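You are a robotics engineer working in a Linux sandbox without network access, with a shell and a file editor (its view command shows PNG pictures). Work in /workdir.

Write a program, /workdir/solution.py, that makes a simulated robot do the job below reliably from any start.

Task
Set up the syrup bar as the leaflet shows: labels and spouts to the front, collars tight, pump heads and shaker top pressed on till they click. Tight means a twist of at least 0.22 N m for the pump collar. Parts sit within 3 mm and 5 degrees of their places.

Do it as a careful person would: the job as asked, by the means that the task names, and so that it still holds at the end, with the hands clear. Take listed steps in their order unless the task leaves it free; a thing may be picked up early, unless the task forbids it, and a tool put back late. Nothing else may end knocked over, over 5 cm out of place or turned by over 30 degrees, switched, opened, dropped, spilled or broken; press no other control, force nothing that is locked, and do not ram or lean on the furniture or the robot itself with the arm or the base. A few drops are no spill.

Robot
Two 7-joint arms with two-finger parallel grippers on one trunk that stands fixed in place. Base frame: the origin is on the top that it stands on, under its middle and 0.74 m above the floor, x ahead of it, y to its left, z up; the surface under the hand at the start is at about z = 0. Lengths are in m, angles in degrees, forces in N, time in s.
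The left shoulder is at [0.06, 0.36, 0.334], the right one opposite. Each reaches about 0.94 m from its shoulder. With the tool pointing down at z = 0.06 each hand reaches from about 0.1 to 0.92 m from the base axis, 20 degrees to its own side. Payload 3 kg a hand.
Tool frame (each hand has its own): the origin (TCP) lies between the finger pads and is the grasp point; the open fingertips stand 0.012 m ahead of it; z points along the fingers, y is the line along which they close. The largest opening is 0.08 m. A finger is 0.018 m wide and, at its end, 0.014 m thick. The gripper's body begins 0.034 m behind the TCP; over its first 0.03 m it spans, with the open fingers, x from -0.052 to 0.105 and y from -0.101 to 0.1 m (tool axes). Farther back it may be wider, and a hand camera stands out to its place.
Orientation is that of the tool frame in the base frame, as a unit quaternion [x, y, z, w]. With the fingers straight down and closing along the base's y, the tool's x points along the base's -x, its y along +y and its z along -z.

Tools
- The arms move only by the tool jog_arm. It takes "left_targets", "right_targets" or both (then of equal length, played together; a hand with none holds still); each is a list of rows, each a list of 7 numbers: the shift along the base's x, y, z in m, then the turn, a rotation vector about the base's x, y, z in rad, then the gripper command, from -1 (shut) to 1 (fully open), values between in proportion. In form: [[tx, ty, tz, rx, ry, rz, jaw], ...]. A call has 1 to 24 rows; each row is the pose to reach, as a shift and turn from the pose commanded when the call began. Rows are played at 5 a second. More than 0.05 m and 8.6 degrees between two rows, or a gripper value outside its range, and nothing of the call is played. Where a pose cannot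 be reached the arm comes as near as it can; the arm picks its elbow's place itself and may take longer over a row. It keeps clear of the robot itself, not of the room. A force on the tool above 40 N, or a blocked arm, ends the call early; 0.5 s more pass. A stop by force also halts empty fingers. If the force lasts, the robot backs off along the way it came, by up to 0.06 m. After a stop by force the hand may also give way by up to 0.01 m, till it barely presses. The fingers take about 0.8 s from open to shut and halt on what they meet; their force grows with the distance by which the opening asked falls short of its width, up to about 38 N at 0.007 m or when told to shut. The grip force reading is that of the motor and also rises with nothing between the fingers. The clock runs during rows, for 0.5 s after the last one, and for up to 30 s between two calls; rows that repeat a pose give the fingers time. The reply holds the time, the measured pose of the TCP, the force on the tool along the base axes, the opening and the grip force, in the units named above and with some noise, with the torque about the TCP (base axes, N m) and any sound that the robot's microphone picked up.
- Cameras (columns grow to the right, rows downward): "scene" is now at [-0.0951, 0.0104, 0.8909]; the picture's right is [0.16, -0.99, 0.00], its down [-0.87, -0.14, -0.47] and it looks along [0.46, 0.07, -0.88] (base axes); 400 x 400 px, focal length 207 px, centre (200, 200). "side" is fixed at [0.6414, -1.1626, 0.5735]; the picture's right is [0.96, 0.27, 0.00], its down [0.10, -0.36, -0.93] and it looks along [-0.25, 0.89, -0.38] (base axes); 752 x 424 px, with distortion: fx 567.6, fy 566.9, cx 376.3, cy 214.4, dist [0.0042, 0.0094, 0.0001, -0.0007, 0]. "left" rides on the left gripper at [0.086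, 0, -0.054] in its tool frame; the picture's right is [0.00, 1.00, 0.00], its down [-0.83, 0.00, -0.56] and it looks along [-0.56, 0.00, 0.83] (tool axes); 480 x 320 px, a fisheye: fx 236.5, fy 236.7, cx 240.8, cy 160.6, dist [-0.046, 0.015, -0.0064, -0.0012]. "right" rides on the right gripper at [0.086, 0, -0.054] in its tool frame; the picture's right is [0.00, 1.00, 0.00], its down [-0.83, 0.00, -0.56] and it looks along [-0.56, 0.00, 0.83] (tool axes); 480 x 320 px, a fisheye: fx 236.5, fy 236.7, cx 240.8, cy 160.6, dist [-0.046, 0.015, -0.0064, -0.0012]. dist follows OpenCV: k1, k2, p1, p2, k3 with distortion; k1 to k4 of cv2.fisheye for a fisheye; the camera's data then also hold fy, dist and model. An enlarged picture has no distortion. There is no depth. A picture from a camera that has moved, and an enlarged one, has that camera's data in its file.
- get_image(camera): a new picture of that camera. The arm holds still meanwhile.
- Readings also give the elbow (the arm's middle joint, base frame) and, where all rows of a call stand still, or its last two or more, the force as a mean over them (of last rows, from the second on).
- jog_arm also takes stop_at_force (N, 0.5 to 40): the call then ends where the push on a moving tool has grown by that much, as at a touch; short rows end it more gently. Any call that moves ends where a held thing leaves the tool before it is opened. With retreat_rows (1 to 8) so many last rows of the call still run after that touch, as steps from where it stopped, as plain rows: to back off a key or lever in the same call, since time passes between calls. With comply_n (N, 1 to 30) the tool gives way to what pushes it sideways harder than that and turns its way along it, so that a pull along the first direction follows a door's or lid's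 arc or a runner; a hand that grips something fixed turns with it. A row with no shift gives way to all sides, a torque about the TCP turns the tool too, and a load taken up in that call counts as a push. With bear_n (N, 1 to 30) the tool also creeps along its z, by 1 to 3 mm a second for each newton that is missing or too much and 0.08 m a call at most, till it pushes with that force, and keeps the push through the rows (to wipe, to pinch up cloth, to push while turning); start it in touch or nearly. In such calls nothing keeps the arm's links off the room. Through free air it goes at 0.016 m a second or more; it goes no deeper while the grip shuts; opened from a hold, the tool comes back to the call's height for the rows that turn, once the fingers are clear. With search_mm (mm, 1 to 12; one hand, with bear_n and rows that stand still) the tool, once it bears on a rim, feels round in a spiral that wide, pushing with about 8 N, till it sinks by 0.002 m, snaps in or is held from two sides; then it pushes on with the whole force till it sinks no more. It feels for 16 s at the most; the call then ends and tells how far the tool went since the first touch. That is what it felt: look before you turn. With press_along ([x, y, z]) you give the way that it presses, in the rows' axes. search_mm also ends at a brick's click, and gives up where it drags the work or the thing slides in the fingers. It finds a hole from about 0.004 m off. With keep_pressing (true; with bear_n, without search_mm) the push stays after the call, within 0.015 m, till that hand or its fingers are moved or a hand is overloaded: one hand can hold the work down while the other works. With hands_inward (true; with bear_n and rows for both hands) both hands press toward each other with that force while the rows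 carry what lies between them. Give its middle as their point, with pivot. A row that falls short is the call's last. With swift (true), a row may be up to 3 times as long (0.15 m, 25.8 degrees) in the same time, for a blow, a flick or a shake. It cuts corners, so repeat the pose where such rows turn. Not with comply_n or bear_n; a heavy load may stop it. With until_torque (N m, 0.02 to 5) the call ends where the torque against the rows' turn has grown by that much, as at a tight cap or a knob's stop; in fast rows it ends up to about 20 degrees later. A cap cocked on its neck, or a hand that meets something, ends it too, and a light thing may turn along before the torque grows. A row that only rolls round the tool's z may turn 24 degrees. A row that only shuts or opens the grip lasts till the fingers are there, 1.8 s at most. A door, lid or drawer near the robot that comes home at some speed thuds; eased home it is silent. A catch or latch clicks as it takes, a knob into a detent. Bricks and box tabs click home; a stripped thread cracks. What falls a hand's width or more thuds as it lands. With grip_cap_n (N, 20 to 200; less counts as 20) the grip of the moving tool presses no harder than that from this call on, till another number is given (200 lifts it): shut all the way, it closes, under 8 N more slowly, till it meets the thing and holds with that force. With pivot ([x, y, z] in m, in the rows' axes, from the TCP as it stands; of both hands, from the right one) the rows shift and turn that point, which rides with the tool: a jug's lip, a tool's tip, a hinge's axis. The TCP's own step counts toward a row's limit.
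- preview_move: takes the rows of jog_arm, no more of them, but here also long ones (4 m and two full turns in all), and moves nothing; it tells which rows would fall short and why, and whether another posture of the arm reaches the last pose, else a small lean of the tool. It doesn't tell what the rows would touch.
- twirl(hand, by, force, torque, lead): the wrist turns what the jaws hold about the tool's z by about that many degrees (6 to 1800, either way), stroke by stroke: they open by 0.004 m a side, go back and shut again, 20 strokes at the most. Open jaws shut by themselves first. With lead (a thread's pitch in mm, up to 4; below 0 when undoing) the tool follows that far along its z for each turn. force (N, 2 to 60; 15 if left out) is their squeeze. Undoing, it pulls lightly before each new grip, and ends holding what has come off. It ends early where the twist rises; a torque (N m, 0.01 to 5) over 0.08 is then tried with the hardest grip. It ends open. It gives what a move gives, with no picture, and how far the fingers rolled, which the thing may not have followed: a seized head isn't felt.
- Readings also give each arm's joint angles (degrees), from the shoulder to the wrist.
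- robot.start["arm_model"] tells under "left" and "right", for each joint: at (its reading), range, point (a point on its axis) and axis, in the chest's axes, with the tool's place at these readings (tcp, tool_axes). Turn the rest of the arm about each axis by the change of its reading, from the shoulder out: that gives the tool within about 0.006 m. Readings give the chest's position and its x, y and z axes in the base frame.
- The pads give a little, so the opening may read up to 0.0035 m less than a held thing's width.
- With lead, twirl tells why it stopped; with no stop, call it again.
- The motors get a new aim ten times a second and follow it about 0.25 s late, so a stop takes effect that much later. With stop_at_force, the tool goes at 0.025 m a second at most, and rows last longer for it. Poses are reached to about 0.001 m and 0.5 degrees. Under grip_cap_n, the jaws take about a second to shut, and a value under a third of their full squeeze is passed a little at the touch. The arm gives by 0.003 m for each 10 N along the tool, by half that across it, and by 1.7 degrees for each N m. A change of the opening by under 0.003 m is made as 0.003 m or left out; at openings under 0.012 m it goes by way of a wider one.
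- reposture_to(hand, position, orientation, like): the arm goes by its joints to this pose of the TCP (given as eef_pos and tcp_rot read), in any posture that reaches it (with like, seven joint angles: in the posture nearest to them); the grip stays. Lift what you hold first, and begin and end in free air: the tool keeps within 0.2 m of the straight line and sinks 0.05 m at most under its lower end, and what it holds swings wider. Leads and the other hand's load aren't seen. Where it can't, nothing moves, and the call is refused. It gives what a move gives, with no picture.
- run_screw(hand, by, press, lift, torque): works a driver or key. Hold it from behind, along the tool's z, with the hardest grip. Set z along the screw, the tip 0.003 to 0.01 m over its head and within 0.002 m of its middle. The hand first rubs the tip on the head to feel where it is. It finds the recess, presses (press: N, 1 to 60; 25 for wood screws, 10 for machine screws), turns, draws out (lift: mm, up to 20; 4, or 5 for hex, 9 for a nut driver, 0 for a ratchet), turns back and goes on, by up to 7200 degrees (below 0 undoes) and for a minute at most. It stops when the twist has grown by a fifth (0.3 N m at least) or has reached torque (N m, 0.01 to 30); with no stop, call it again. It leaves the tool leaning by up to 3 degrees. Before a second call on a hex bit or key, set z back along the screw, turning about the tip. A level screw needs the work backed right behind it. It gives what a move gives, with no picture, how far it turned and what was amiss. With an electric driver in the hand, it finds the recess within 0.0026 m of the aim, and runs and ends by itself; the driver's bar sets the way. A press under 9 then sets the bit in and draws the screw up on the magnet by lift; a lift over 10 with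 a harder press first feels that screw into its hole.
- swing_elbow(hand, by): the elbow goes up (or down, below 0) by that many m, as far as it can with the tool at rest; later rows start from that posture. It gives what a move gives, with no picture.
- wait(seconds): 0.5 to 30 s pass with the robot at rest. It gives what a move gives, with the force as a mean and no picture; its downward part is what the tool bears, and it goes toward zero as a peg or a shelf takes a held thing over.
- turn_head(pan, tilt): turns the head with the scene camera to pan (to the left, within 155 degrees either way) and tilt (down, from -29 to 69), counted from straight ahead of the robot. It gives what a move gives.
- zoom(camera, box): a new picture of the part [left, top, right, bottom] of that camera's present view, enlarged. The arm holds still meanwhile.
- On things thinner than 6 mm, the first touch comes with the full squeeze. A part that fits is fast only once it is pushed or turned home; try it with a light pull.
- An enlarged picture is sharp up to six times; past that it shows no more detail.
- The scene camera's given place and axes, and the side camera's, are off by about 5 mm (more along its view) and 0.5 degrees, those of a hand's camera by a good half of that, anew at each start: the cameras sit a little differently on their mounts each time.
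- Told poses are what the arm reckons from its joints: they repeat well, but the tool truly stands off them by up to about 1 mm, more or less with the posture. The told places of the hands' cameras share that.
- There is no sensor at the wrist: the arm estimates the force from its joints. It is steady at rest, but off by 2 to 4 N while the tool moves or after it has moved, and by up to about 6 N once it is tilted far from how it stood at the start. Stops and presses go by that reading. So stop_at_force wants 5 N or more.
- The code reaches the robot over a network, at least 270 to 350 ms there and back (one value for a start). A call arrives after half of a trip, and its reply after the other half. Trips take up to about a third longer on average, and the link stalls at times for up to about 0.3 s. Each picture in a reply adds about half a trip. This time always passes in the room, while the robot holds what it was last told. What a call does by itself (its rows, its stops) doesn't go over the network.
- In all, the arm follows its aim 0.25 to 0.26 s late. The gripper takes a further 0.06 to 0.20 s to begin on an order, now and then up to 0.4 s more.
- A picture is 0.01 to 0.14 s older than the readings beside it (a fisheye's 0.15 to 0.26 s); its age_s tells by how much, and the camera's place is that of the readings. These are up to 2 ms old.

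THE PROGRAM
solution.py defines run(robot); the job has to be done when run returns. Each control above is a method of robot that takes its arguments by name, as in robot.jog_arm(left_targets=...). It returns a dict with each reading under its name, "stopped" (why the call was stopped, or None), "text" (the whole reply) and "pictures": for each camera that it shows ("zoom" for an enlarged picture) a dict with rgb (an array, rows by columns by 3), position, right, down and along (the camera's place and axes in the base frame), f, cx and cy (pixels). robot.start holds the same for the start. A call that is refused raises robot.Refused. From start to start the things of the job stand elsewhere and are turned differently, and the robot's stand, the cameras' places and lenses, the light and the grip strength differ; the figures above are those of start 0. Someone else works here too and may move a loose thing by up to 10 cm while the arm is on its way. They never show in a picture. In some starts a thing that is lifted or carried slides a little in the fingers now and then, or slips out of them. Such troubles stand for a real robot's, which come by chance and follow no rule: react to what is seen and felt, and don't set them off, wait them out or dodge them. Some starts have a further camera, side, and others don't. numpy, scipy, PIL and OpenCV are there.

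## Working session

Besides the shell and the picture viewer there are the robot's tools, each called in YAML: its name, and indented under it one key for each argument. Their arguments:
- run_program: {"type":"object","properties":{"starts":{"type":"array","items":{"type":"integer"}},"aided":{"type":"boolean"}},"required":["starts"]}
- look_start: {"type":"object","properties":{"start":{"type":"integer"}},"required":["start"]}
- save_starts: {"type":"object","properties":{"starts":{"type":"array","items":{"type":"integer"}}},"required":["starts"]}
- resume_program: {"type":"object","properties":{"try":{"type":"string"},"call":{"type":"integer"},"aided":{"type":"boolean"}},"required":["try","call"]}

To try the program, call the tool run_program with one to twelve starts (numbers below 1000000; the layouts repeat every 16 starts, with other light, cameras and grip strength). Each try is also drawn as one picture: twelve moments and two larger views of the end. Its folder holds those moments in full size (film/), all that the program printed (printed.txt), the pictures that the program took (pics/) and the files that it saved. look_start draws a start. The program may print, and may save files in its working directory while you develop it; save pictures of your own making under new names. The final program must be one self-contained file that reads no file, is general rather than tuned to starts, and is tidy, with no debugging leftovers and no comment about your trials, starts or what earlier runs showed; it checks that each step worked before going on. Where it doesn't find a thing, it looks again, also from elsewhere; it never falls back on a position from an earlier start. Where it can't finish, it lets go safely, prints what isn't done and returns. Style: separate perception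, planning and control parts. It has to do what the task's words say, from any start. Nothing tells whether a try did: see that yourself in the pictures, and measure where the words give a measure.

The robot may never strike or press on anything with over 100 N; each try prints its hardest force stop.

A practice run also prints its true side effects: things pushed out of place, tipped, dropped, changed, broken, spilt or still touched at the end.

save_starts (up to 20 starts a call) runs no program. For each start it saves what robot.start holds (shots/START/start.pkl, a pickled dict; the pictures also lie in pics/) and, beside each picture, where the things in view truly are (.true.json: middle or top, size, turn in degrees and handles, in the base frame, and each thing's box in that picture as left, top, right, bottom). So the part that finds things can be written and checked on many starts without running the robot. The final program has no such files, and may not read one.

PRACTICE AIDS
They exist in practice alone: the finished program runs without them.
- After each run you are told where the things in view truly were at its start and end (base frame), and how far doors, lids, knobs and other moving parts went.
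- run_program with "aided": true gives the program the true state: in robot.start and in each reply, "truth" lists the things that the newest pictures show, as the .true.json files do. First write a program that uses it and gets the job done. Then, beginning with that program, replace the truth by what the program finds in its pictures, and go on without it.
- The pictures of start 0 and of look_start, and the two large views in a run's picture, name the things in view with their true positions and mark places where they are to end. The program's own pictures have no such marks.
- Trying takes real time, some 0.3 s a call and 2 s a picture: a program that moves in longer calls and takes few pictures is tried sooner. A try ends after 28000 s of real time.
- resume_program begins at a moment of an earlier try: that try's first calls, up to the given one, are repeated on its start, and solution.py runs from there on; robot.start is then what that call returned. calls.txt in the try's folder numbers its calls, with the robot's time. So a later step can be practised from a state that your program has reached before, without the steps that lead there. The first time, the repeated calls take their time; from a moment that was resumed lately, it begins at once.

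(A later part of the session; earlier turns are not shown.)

```bash
cd /workdir; ls; wc -l dev/p*.py; ls runs | tail -30
```

```text
__pycache__
dev
dev_bak1
dev_bak2
pics
runs
shots
solution.py
start0
v
   129 dev/p0_head.py
   164 dev/p1_shapes.py
   267 dev/p2a_fit.py
   152 dev/p2b_find.py
   306 dev/p3_plan.py
   277 dev/p3b_grasp.py
   155 dev/p4_move.py
   287 dev/p5_scout.py
   255 dev/p6_job.py
  1992 total
008_start0
009_start0
010_start0
011_start0
012_start0
013_start0
014_start0
015_start0
016_start0
017_start0
018_start0
019_start0
020_start0
020_start2
020_start4
020_start5
021_start4
022_start4
023_start0
023_start1
023_start10
023_start11
023_start12
023_start13
023_start3
023_start5
023_start6
023_start7
023_start8
023_start9
```

```bash
cd /workdir; cat dev/lg; cat dev/devtail.py; cat dev/x1.py; cat dev/build.py; cat dev/offjob.py; cat dev/sub.py
```

```text
#!/bin/bash
# compact log view: lg RUN [from] [to]   (call numbers); env W width, T=1 keeps torques, R=1 keeps repostures
awk -v a=${2:-0} -v b=${3:-99999} '{ if (match($0,/^ *#[0-9]+/)) { s=substr($0,RSTART,RLENGTH); gsub(/[ #]/,"",s); n=s+0 } if (n>=a && n<=b) print }' /workdir/runs/$1/log.txt | grep -v "zoom {" | ( [ -n "$R" ] && cat || grep -vE "reposture_to.*dq [0-9]+ $" ) | sed -E "s/reposture_to  /rep /; s/jog_arm /jog /; $( [ -z "$Q" ] && echo 's/ q \[[^]]*\]//;' ) $( [ -z "$T" ] && echo 's/ T \[[^]]*\]//;' ) s/'//g; s/, / /g; s/\[ +/[/g; s/ +/ /g; s/stop_at_force: /F/; s/the force on the tool changed by as much as was asked; the commanded pose now lies on the rows line as far along as the tool got/FORCE/; s/ \((left|right) hand\)//; s/ press_along: \[0 0 -1\]//; s/ t [0-9.]+ p/ p/" | cut -c1-${W:-230}


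# ---- development logger ----
import time as _time, pickle as _pickle, traceback as _tb
_LOG = open('log.txt', 'w'); _T0 = _time.time(); _PICS = []; _FITS = []
np.set_printoptions(precision=2, suppress=True, linewidth=250)
def log(*a): print(*a, file=_LOG, flush=True)
class _Spy:
    def __init__(s, robot): s.robot = robot; s.start = robot.start; s.Refused = robot.Refused; s.n = 0; s.last = robot.start; s.truth = []; s.known = {}
    def __getattr__(s, name):
        def call(**k):
            s.n += 1
            kk = {a: (round(b, 3) if isinstance(b, float) else b) for a, b in k.items() if a not in ('left_targets', 'right_targets', 'position', 'orientation', 'like', 'hand')}
            try: r = getattr(s.robot, name)(**k)
            except s.robot.Refused as e:
                log(f'#{s.n}', name, kk, 'REFUSED', e, k.get('hand'), np.round(k.get('position', 0), 3).tolist(), np.round(k.get('like', 0), 1).tolist()); s.n -= 1; raise
            if 'truth' in r:
                s.truth = r['truth']
                for t in s.truth:
                    old = s.known.setdefault(t['name'], [])
                    if not any(np.linalg.norm(np.subtract(t['centre'], c)) < .008 for c in old):
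                        if s.n > 30 and (t['foot_top_z'][0] < .012 or t['tilt'] > 15): log(f'   #{s.n} TRUTH new place', t['name'], t['centre'], t['yaw'], t['tilt'])
                        old.append(t['centre'])
            if name in ('zoom', 'get_image'):
                pic = list(r['pictures'].values())[0]
                _PICS.append(dict(n=s.n, camera=k['camera'], kind=name, position=pic['position'], cx=pic['cx'], truth=r.get('truth'),
                                  **{a: s.last[a] for a in ('left_eef_pos', 'left_tcp_rot', 'right_eef_pos', 'right_tcp_rot', 'left_width', 'right_width')}))
                log(f'#{s.n}', name, kk); return r
            if 'left_eef_pos' in r: s.last = r
            h = s.h = 'left' if 'left_targets' in k or k.get('hand') == 'left' else 'right' if name != 'wait' else getattr(s, '__dict__').get('h', 'left')
            extra = [l for l in r['text'].split('\n') if not l.startswith(('left_', 'right_', 'chest', 'head pan', 'time_s', 'left joints', 'right joints', 'stops so far'))]
            rows = k.get(h + '_targets')
            log(f'#{s.n}', name, kk or '', h[0], (f'd={(np.array(rows[-1][:3]) * 1000).round(1)}{f" r{np.degrees(np.linalg.norm(rows[-1][3:6])):.1f}" if np.linalg.norm(rows[-1][3:6]) > .01 else ""} j={rows[-1][6]:.2f} n={len(rows)}' if rows else ''), 't', r.get('time_s'), 'p', r.get(h + '_eef_pos'), 'F', r.get(h + '_ft_force'), 'T', r.get(h + '_ft_torque'),
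                'w', r.get(h + '_width'), r.get(h + '_grip_force'), f"q {r.get(h + '_joint angles')} dq {np.abs(np.array(r.get(h + '_joint angles')) - k['like']).max():.0f}" if name == 'reposture_to' else '', ' | '.join(extra))
            return r
        return call
def truth_of(shape, T, within=.03):
    n = 'syrup stand' if shape is STAND else shape.name.replace(' flask', ' syrup flask')
    c = {STAND: (0, 0, .022), TROUGH: (0, 0, .01), PUMP: (0, 0, .078), COLLAR: (0, 0, .0085), HEAD: (0, -.0205, .0105), SHAKER: (0, 0, .034), TOP: (0, 0, .008)}.get(shape, (0, 0, .0675))
    P = apply(T, c); L = [t for t in SPY.truth if t['name'] == n]
    t = min(L, key=lambda t: np.linalg.norm(P - t['centre'])) if L else None
    return (t, P) if t and np.linalg.norm(P - t['centre']) < within else (None, P)
def truth_error(shape, T):
    t, P = truth_of(shape, T)
    return f"ERR {((P - t['centre']) * 1000).round(1)} yaw {np.degrees(wrap(yaw_of(T) - t['yaw'] * DEG, shape.symmetry or 1e-6)):.1f} tilt {np.degrees(lean_of(T)):.1f}/{t['tilt']}" if t else ''
def _record(kind, shape, T, picture, fit, **more):
    _FITS.append(dict(kind=kind, n=SPY.n, shape=shape.name, T=T, camera=picture.camera, eye=picture.pose, blockers=[(b.frame, b.half, b.radius) for b in picture.blockers],
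                      fit=fit.pose, support=fit.support, truth=truth_of(shape, T)[0], **more))
_in_hand, _locate, _calibrate, _measure, _fill = locate_in_hand, locate, calibrate, Scout.measure, Job.fill
def locate_in_hand(shape, T, tool, picture, *a):
    fit = _in_hand(shape, T, tool, picture, *a); change = inverse(tool) @ fit.pose @ inverse(T) @ tool
    _record('hand', shape, T, picture, fit, tool=tool)
    log(f'   #{SPY.n} in hand', round(fit.support, 2), fit.count, (change[:3, 3] * 1000).round(1), np.degrees(Rotation.from_matrix(change[:3, :3]).as_rotvec()).round(1), truth_error(shape, fit.pose), '| before', truth_error(shape, T))
    return fit
def locate(shape, T, picture, *a):
    global _LAST
    _LAST = _locate(shape, T, picture, *a); return _LAST
def calibrate(shape, pictures, *a, **k):
    fit, mount = _calibrate(shape, pictures, *a, **k)
    log('   calibrated', pictures[0].camera, round(fit.support, 2), truth_error(shape, fit.pose)); return fit, mount
def _logged_measure(self, thing, picture, *a, **k):
    T = thing.pose
    try: return _measure(self, thing, picture, *a, **k)
    finally:
        fit = _LAST; _record('rest', thing.shape, T, picture, fit, args=a, looks=self.looks_of(thing) is not thing.shape, placed=thing.placed)
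        log(f'   #{SPY.n} measure', thing.shape.name, round(fit.support, 2), fit.count, 'moved', ((fit.pose[:3, 3] - T[:3, 3]) * 1000).round(1), round(np.degrees(wrap(yaw_of(fit.pose) - yaw_of(T))), 1), truth_error(thing.shape, fit.pose))
def _logged_fill(self, site, *a):
    log('==', site.name); checkpoint(self)
    if site is self.sites[0]: show_room(self.room)
    r = _fill(self, site, *a)
    log('   done', site.name, [(t['name'][:11], t['centre'], t['yaw'], t['tilt']) for t in SPY.truth if np.linalg.norm(t['centre'][:2] - site.pose[:2, 3]) < .03 and 'stand' not in t['name']]); return r
_print = print
def print(*a, **k):
    if not k: log('!!', *a)
    _print(*a, **k)
_add = Room.add
def _logged_add(self, shape, T):
    log(f'   #{SPY.n} found', shape.name, (T[:3, 3] * 1000).round(), truth_error(shape, T)); return _add(self, shape, T)
Scout.measure, Job.fill, Room.add = _logged_measure, _logged_fill, _logged_add
def show_room(room):
    log('area', room.area.tolist())
    for t in room.things: log('  ', t.shape.name, t.pose[:3, 3] * 1000, round(np.degrees(yaw_of(t.pose))), {k: round(float(v), 2) for k, v in t.signs.items()} or '', truth_error(t.shape, t.pose))
_run = run if 'run' in globals() else None
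def run(robot):
    global SPY, _START
    SPY = _Spy(robot); _START = dict(robot.start)
    try: (globals().get('experiment') or _run)(SPY)
    except Exception:
        log(_tb.format_exc()); print(_tb.format_exc()[-200:])
    finally:
        log('REAL', round(_time.time() - _T0), 'cpu', round(_time.process_time())); _pickle.dump(_PICS, open('pics.pkl', 'wb')); _pickle.dump(_FITS, open('fits.pkl', 'wb'))
_SHAPES = {s.name: s for s in [STAND, TROUGH, HEAD, TOP, RACK, LEAFLET, PUMP, COLLAR, SHAKER] + FLASKS}
def checkpoint(job, tag=''):
    th = job.room.things + job.room.lost; ix = lambda t: None if t is None else th.index(t)
    d = dict(things=[{**vars(t), 'shape': t.shape.name, 'carrier': ix(t.carrier)} for t in th], lost=len(job.room.lost), area=job.room.area, sites=[ix(s.thing) for s in job.sites], mounts=job.scout.cameras.mounts,
             jaws=job.body.jaws, aims=job.body.aims, loads={h: l and (ix(l[0]), l[1]) for h, l in job.mover.loads.items()}, unseen=job.scout.unseen, start=_START, last={k: v for k, v in job.body.readings.items() if k != 'pictures'})
    _pickle.dump(d, open(f'cp_{SPY.n}.pkl', 'wb')); log('CHECKPOINT', SPY.n, tag, 'cpu', round(_time.process_time()), 'real', round(_time.time() - _T0))
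def restore(robot, path):
    global _START
    d = _pickle.load(open(path, 'rb')); robot.start = _START = d['start']; robot.n = int(path.split('_')[-1][:-4]); robot.last = d['last']
    job = Job(robot); job.body.readings = d['last']; job.body.jaws = d['jaws']; job.body.aims = d['aims']; job.room.area = d['area']; job.scout.cameras.mounts = d['mounts']; job.scout.unseen = d['unseen']
    for t in d['things']:
        job.room.things.append(Thing(_SHAPES[t['shape']], t['pose'])); vars(job.room.things[-1]).update({k: v for k, v in t.items() if k != 'shape'})
    th = job.room.things; job.sites = leaflet_steps(job.room.all(STAND)[0])
    for t in th: t.carrier = None if t.carrier is None else th[t.carrier]
    k = len(th) - d['lost']; job.room.things, job.room.lost = th[:k], th[k:]
    for s, i in zip(job.sites, d['sites']): s.thing = None if i is None else th[i]
    job.mover.loads.update({h: l and (th[l[0]], l[1]) for h, l in d['loads'].items()})
    return job

def experiment(robot):
    job = Job(robot)
    job.sites = leaflet_steps(job.scout.explore()); checkpoint(job); show_room(job.room); log('LACKING', [s.name for s in INVENTORY if job.scout.lacking(s)])
import sys
# usage: build.py final | build.py part1 part2 ... (dev build with logger)
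P='/workdir/dev/'
ALL=['p0_head','p1_shapes','p2a_fit','p2b_find','p3_plan','p3b_grasp','p4_move','p5_scout','p6_job']
args=sys.argv[1:]
if args==['final']: parts=ALL
elif args and args[0]=='dev': parts=ALL+['devtail']+args[1:]
else: parts=args
open('/workdir/solution.py','w').write(''.join(open(P+p+'.py').read() for p in parts))
# offline job from a checkpoint
import pickle,time,sys
def log(*a): print(*a)
exec(''.join(open('/workdir/dev/'+p+'.py').read() for p in ['p0_head','p1_shapes','p2a_fit','p2b_find','p3_plan','p3b_grasp','p4_move','p5_scout','p6_job']))
np.set_printoptions(precision=3,suppress=True,linewidth=200)
_SHAPES = {s.name: s for s in [STAND, TROUGH, HEAD, TOP, RACK, LEAFLET, PUMP, COLLAR, SHAKER] + FLASKS}
def restore(path):
    d = pickle.load(open(path, 'rb'))
    class R: start=d['start']
    job = Job(R); job.body.readings = dict(d['last']); job.body.jaws = d['jaws']; job.body.aims = d['aims']; job.room.area = d['area']; job.scout.cameras.mounts = d['mounts']; job.scout.unseen = d['unseen']
    for t in d['things']:
        job.room.things.append(Thing(_SHAPES[t['shape']], t['pose'])); vars(job.room.things[-1]).update({k: v for k, v in t.items() if k != 'shape'})
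    th = job.room.things; job.sites = leaflet_steps(job.room.all(STAND)[0])
    for t in th: t.carrier = None if t.carrier is None else th[t.carrier]
    k = len(th) - d['lost']; job.room.things, job.room.lost = th[:k], th[k:]
    for s, i in zip(job.sites, d['sites']): s.thing = None if i is None else th[i]
    job.mover.loads.update({h: l and (th[l[0]], l[1]) for h, l in d['loads'].items()})
    return job
def setq(job,hand,q):
    b=job.body; a=b.arms[hand]; T=a.tool(q)
    b.readings={**b.readings,hand+'_joint angles':a.to_readings(q),hand+'_eef_pos':T[:3,3],hand+'_tcp_rot':Rotation.from_matrix(T[:3,:3]).as_quat()}
    b.aims[hand]=T
def sub(p,*pairs):
    p='/workdir/dev/'+p+'.py'; s=open(p).read()
    for a,b in pairs:
        if isinstance(a,tuple): i=s.index(a[0]); a=s[i:s.index(a[1],i) if a[1] else len(s)]
        assert s.count(a)==1,(p,a,s.count(a))
        s=s.replace(a,b)
    open(p,'w').write(s)
```

```bash
cd /workdir/dev; cat p0_head.py p1_shapes.py
```

```text
"""Sets up the syrup bar as its leaflet shows.

The file has four parts: the shapes of the things, perception (finding things and measuring their
poses in pictures), planning (arm postures and collision-free ways) and control (moves, skills and
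the order of the job). Lengths are in metres and angles in radians unless a name says otherwise.
"""
from contextlib import suppress
from dataclasses import dataclass, field, replace
from functools import cached_property

import cv2
import numpy as np
from scipy import ndimage
from scipy.sparse import csr_matrix
from scipy.sparse.csgraph import dijkstra
from scipy.spatial import cKDTree
from scipy.spatial.transform import Rotation

HANDS = ("left", "right")
OTHER = {"left": "right", "right": "left"}
UP = np.array([0.0, 0.0, 1.0])
DEG = np.pi / 180


class Trouble(Exception):
    """A step did not go as it should."""


def pose(position=(0, 0, 0), rotation=None):
    T = np.eye(4)
    T[:3, 3] = position
    if rotation is not None:
        T[:3, :3] = rotation
    return T


def turn(axis, angle):
    return Rotation.from_euler(axis, angle).as_matrix()


def upright(x, y, z=0.0, yaw=0.0):
    return pose((x, y, z), turn("z", yaw))


def shifted(T, shift):
    return pose(T[:3, 3] + shift, T[:3, :3])


def raised(T, height):
    return shifted(T, height * UP)


def backed(T, distance):
    return shifted(T, -distance * T[:3, 2])


def inverse(T):
    return pose(-T[:3, :3].T @ T[:3, 3], T[:3, :3].T)


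def apply(T, points):
    return np.asarray(points) @ T[:3, :3].T + T[:3, 3]


def yaw_of(T):
    return np.arctan2(T[1, 0] - T[0, 1], T[0, 0] + T[1, 1])


def lean_of(T):
    return np.arccos(np.clip(T[2, 2], -1, 1))


def wrap(angle, period=2 * np.pi):
    return (angle + period / 2) % period - period / 2


def unit(v):
    return v / (np.linalg.norm(v, axis=-1, keepdims=True) + 1e-12)


def rotation_between(A, B):
    """The rotation vector, in base axes, that takes pose A's axes to pose B's."""
    return Rotation.from_matrix(B[:3, :3] @ A[:3, :3].T).as_rotvec()


def apart(A, B):
    return np.linalg.norm(A[:2, 3] - B[:2, 3])


def tool_pose(position, heading, tilt=0.0):
    """Fingers down, the hand camera looking toward `heading`; `tilt` leans the fingers that way too."""
    return pose(position, turn("z", heading) @ turn("y", np.pi - tilt))


@dataclass
class Solid:
    """A box, or with `radius` a box rounded in plan (an upright cylinder if it has no width)."""
    frame: np.ndarray
    half: tuple
    radius: float = 0.0

    def moved(self, T):
        return Solid(T @ self.frame, self.half, self.radius)


def box(x, y, z):
    bounds = np.array([x, y, z], float)
    return Solid(pose(bounds.mean(1)), tuple(np.diff(bounds)[:, 0] / 2))


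def cylinder(radius, z, x=0.0, y=0.0):
    return Solid(pose((x, y, np.mean(z))), (0.0, 0.0, (z[1] - z[0]) / 2), radius)


def moved(solids, T):
    return [solid.moved(T) for solid in solids]


def distances(solids, points):
    """Signed distances from points (..., 3) to each solid: (..., len(solids))."""
    frames = np.array([s.frame for s in solids], np.float32)
    axes = frames[:, :3, :3].transpose(1, 2, 0).reshape(3, -1)
    origins = np.einsum("sij,si->js", frames[:, :3, :3], frames[:, :3, 3])
    flat = np.asarray(points, np.float32).reshape(-1, 3)
    d = np.abs((flat @ axes).reshape(len(flat), 3, -1) - origins) - np.array([s.half for s in solids], np.float32).T
    plan = (np.hypot(np.maximum(d[:, 0], 0), np.maximum(d[:, 1], 0)) + np.minimum(np.maximum(d[:, 0], d[:, 1]), 0)
            - np.array([s.radius for s in solids], np.float32))
    out = np.hypot(np.maximum(plan, 0), np.maximum(d[:, 2], 0)) + np.minimum(np.maximum(plan, d[:, 2]), 0)
    return out.reshape(np.shape(points)[:-1] + (len(solids),))


# ======================================================================================================
# The things. A thing's frame stands at the middle of its foot, z up, with its front toward -y.
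# ======================================================================================================

def segment(a, b, spacing):
    a, b = np.array(a, float), np.array(b, float)
    count = max(2, int(np.linalg.norm(b - a) / spacing))
    t = (np.arange(count)[:, None] + 0.75) / (count + 0.5)
    return np.hstack([a + t * (b - a), np.tile(unit(b - a), (count, 1))])


def circle(radius, z, count, x=0.0, y=0.0):
    angle = np.arange(count) * 2 * np.pi / count
    c, s, one = np.cos(angle), np.sin(angle), np.ones(count)
    return np.stack([x + radius * c, y + radius * s, z * one, -s, c, 0 * one], 1)


def rectangle(x, y, z, spacing, corner=0.0):
    return ([segment((x[0] + corner, v, z), (x[1] - corner, v, z), spacing) for v in y]
            + [segment((u, y[0] + corner, z), (u, y[1] - corner, z), spacing) for u in x])


def span(middle, half):
    return middle - half, middle + half


def walls(x, y, z, thickness):
    return [box((x[0], x[0] + thickness), y, z), box((x[1] - thickness, x[1]), y, z),
            box(x, (y[0], y[0] + thickness), z), box(x, (y[1] - thickness, y[1]), z)]


@dataclass(eq=False)
class Shape:
    """`creases` are rows of edge points with their tangents and `barrels` (radius, z0, z1, x, y) the round parts
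    whose outline is seen. `opaque` solids hide what lies behind them and `bulk` is kept clear of. `lid` is the height of
    the level face that is looked for, and the edges repeat after a turn by `symmetry` (0 for any turn)."""
    name: str
    creases: list
    opaque: list
    bulk: list
    barrels: list = field(default_factory=list)
    lid: float = 0.0
    symmetry: float = 0.0

    @property
    def points(self):
        return np.vstack(self.creases)[:, :3]

    @property
    def radius(self):
        return np.linalg.norm(self.points[:, :2], axis=1).max()

    def edges(self, eye):
        rows = list(self.creases)
        for radius, z0, z1, *middle in self.barrels:
            dx, dy = eye[:2] - middle
            for side in (-1, 1) if np.hypot(dx, dy) > 2 * radius else ():
                angle = np.arctan2(dy, dx) + side * np.arccos(radius / np.hypot(dx, dy))
                outward = np.array([np.cos(angle), np.sin(angle)])
                if (outward * middle >= 0).all():
                    x, y = middle + radius * outward
                    rows.append(segment((x, y, z0), (x, y, z1), max((radius + np.hypot(*middle) / 2) / 6, 0.001)))
        return rows


FLOOR_Z = 0.016
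POCKET_X, POCKET_Y = (-0.152, -0.076, 0.0, 0.076), 0.0255
RING_X, TROUGH_X, TROUGH_Y = 0.152, -0.038, -0.0335


def stand_shape():
    plate = span(0, 0.1948), span(0, 0.0623)
    rim, bed = (span(TROUGH_X, 0.15), span(TROUGH_Y, 0.025)), (span(TROUGH_X, 0.146), span(TROUGH_Y, 0.021))
    creases = rectangle(*plate, FLOOR_Z - 0.0003, 0.005, 0.003) + rectangle(*plate, 0.0003, 0.005, 0.003)
    creases += rectangle(*rim, 0.022, 0.008) + rectangle(*bed, 0.022, 0.008) + rectangle(*bed, FLOOR_Z, 0.008)
    creases += [circle(0.0276, 0.036, 36, RING_X, POCKET_Y), circle(0.0247, 0.036, 36, RING_X, POCKET_Y),
                circle(0.0276, FLOOR_Z, 24, RING_X, POCKET_Y)]
    opaque = [box(*plate, (0.001, FLOOR_Z - 0.001)), cylinder(0.0276, (0.01, 0.036), RING_X, POCKET_Y)] + walls(*rim, (0.01, 0.022), 0.004)
    for x in POCKET_X:
        for half, z, spacing in ((0.031, 0.044, 0.005), (0.028, 0.044, 0.005), (0.031, FLOOR_Z, 0.008), (0.026, FLOOR_Z, 0.008)):
            creases += rectangle(span(x, half), span(POCKET_Y, half), z, spacing)
        opaque += walls(span(x, 0.031), span(POCKET_Y, 0.031), (0.01, 0.044), 0.003)
    bulk = [box(*plate, (0, 0.022)), box((-0.183, 0.107), span(POCKET_Y, 0.031), (0, 0.044)),
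            cylinder(0.028, (0, 0.036), RING_X, POCKET_Y)]
    return Shape("stand", creases, opaque, bulk, lid=FLOOR_Z, symmetry=2 * np.pi)


def flask_shape(name):
    top, foot, core = span(0, 0.0245), span(0, 0.025), span(0, 0.0232)
    creases = rectangle(top, top, 0.103, 0.002, 0.004) + rectangle(foot, foot, 0.001, 0.004, 0.005)
    creases += [circle(0.014, 0.1343, 20), circle(0.0107, 0.134, 14), circle(0.023, 0.1028, 28)]
    barrels = [(0.014, 0.117, 0.134, 0, 0)] + [(0.005, 0.004, 0.098, x, y) for x in span(0, 0.02) for y in span(0, 0.02)]
    opaque = [box(core, core, (0.001, 0.103)), cylinder(0.0135, (0.1, 0.133))]
    return Shape(name, creases, opaque, [box(top, top, (0, 0.103)), cylinder(0.015, (0.1, 0.135))], barrels, 0.103, np.pi / 2)


def round_shape(name, steps, rings, lid):
    """A turned part from its steps (radius, z0, z1) and its visible rings (radius, z)."""
    solids = [cylinder(radius, (z0, z1)) for radius, z0, z1 in steps]
    creases = [circle(radius, z, int(16 + 1800 * radius)) for radius, z in rings]
    return Shape(name, creases, solids, solids, [(*step, 0, 0) for step in steps], lid)


def stacked(lower, upper, height):
    """The shape of one turned part with another on it."""
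    lift = upright(0, 0, height)
    return replace(lower, creases=lower.creases + [rows + [0, 0, height, 0, 0, 0] for rows in upper.creases],
                   opaque=lower.opaque + moved(upper.opaque, lift),
                   barrels=lower.barrels + [np.add(barrel, (0, height, height, 0, 0)) for barrel in upper.barrels])


def head_shape():
    body = round_shape("pump head", [(0.014, 0, 0.0188)], [(0.014, 0.0188), (0.012, 0.0209), (0.014, 0.0)], 0.02)
    spout = [segment((x, -0.015, z), (x, -0.055, z), 0.002) for x in span(0, 0.004) for z in (0.019, 0.012)]
    tip = segment((-0.004, -0.0549, 0.019), (0.004, -0.0549, 0.019), 0.0015)
    solids = body.bulk + [box(span(0, 0.004), (-0.055, -0.01), (0.012, 0.019))]
    return replace(body, creases=body.creases + spout + [tip], opaque=solids, bulk=solids, symmetry=2 * np.pi)


def top_shape():
    body = round_shape("shaker top", [(0.0232, 0.0, 0.0141)], [(0.0232, 0.0), (0.0231, 0.0141), (0.0217, 0.016)], 0.016)
    dots = [circle(0.0015, 0.016, 8, *middle[:2]) for radius, count in ((0, 1), (0.00687, 6), (0.01371, 12))
            for middle in circle(radius, 0, count)]
    return replace(body, creases=body.creases + dots, symmetry=np.pi / 3)


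def trough_shape():
    x, y = span(0, 0.145), span(0, 0.02)
    creases = (rectangle(x, y, 0.0195, 0.002, 0.006) + rectangle(span(0, 0.1435), span(0, 0.0185), 0.0198, 0.002, 0.006)
               + rectangle(x, y, 0.001, 0.004, 0.006))
    creases = [rows[::3] if len(rows) > 30 else rows for rows in creases]
    return Shape("drip trough", creases, [box(x, y, (0, 0.0195))], walls(x, y, (0, 0.02), 0.0015), lid=0.02, symmetry=np.pi)


def rack_shape():
    x, y = span(0, 0.109), span(0, 0.0217)
    creases = rectangle(x, y, RACK_Z, 0.004) + [circle(0.0136, RACK_Z + 0.0015, 16, hole) for hole in RACK_HOLES]
    return Shape("rack", creases, [box(x, y, (RACK_Z - 0.012, RACK_Z))], [box(x, span(0, 0.031), (0, RACK_Z))],
                 lid=RACK_Z, symmetry=np.pi)


def leaflet_shape():
    lean = pose(rotation=turn("x", 60 * DEG))
    flat = rectangle(span(0, 0.212), (0, 0.302), 0, 0.008) + rectangle((0.01, 0.196), (0.015, 0.074), 0, 0.003)
    creases = [np.hstack([apply(lean, rows[:, :3]), apply(lean, rows[:, 3:])]) for rows in flat]
    bulk = [box(span(0, 0.214), (0, 0.306), (-0.02, 0)).moved(lean), box(span(0, 0.214), (0.12, 0.2), (0, 0.2))]
    return Shape("leaflet", creases, bulk[:1], bulk, symmetry=2 * np.pi)


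RACK_Z, RACKED_Z, RACK_HOLES = 0.122, 0.006, (-0.078, -0.026, 0.026, 0.078)
STAND, TROUGH, HEAD, TOP = stand_shape(), trough_shape(), head_shape(), top_shape()
FLASKS = [flask_shape(flavour + " flask") for flavour in ("cake batter", "chocolate", "raspberry", "mint")]
RACK, LEAFLET = rack_shape(), leaflet_shape()
PUMP = round_shape("pump", [(0.003, 0.001, 0.064), (0.009, 0.081, 0.116), (0.0136, 0.116, 0.1175), (0.006, 0.1175, 0.145), (0.004, 0.146, 0.155)],
                   [(0.003, 0.0005), (0.0135, 0.1175), (0.006, 0.1448), (0.004, 0.155), (0.003, 0.156)], 0.1175)
COLLAR = round_shape("pump collar", [(0.0184, 0.0, 0.013)], [(0.0177, 0.0171), (0.0065, 0.0171), (0.0182, 0.0)], 0.017)
COLLAR.opaque = COLLAR.bulk = COLLAR.bulk + [cylinder(0.0177, (0.013, 0.0171))]
SHAKER = round_shape("sprinkle shaker", [(0.022, 0.002, 0.0547)],
                     [(0.022, 0.0), (0.022, 0.0547), (0.0188, 0.0575), (0.0165, 0.0575), (0.0196, 0.0666), (0.0166, 0.0676)], 0.03)
SHAKER.bulk = SHAKER.bulk + [cylinder(0.0196, (0.054, 0.068))]
COLLAR_Z = 0.1035
COLLARED_PUMP = stacked(PUMP, COLLAR, COLLAR_Z)
```

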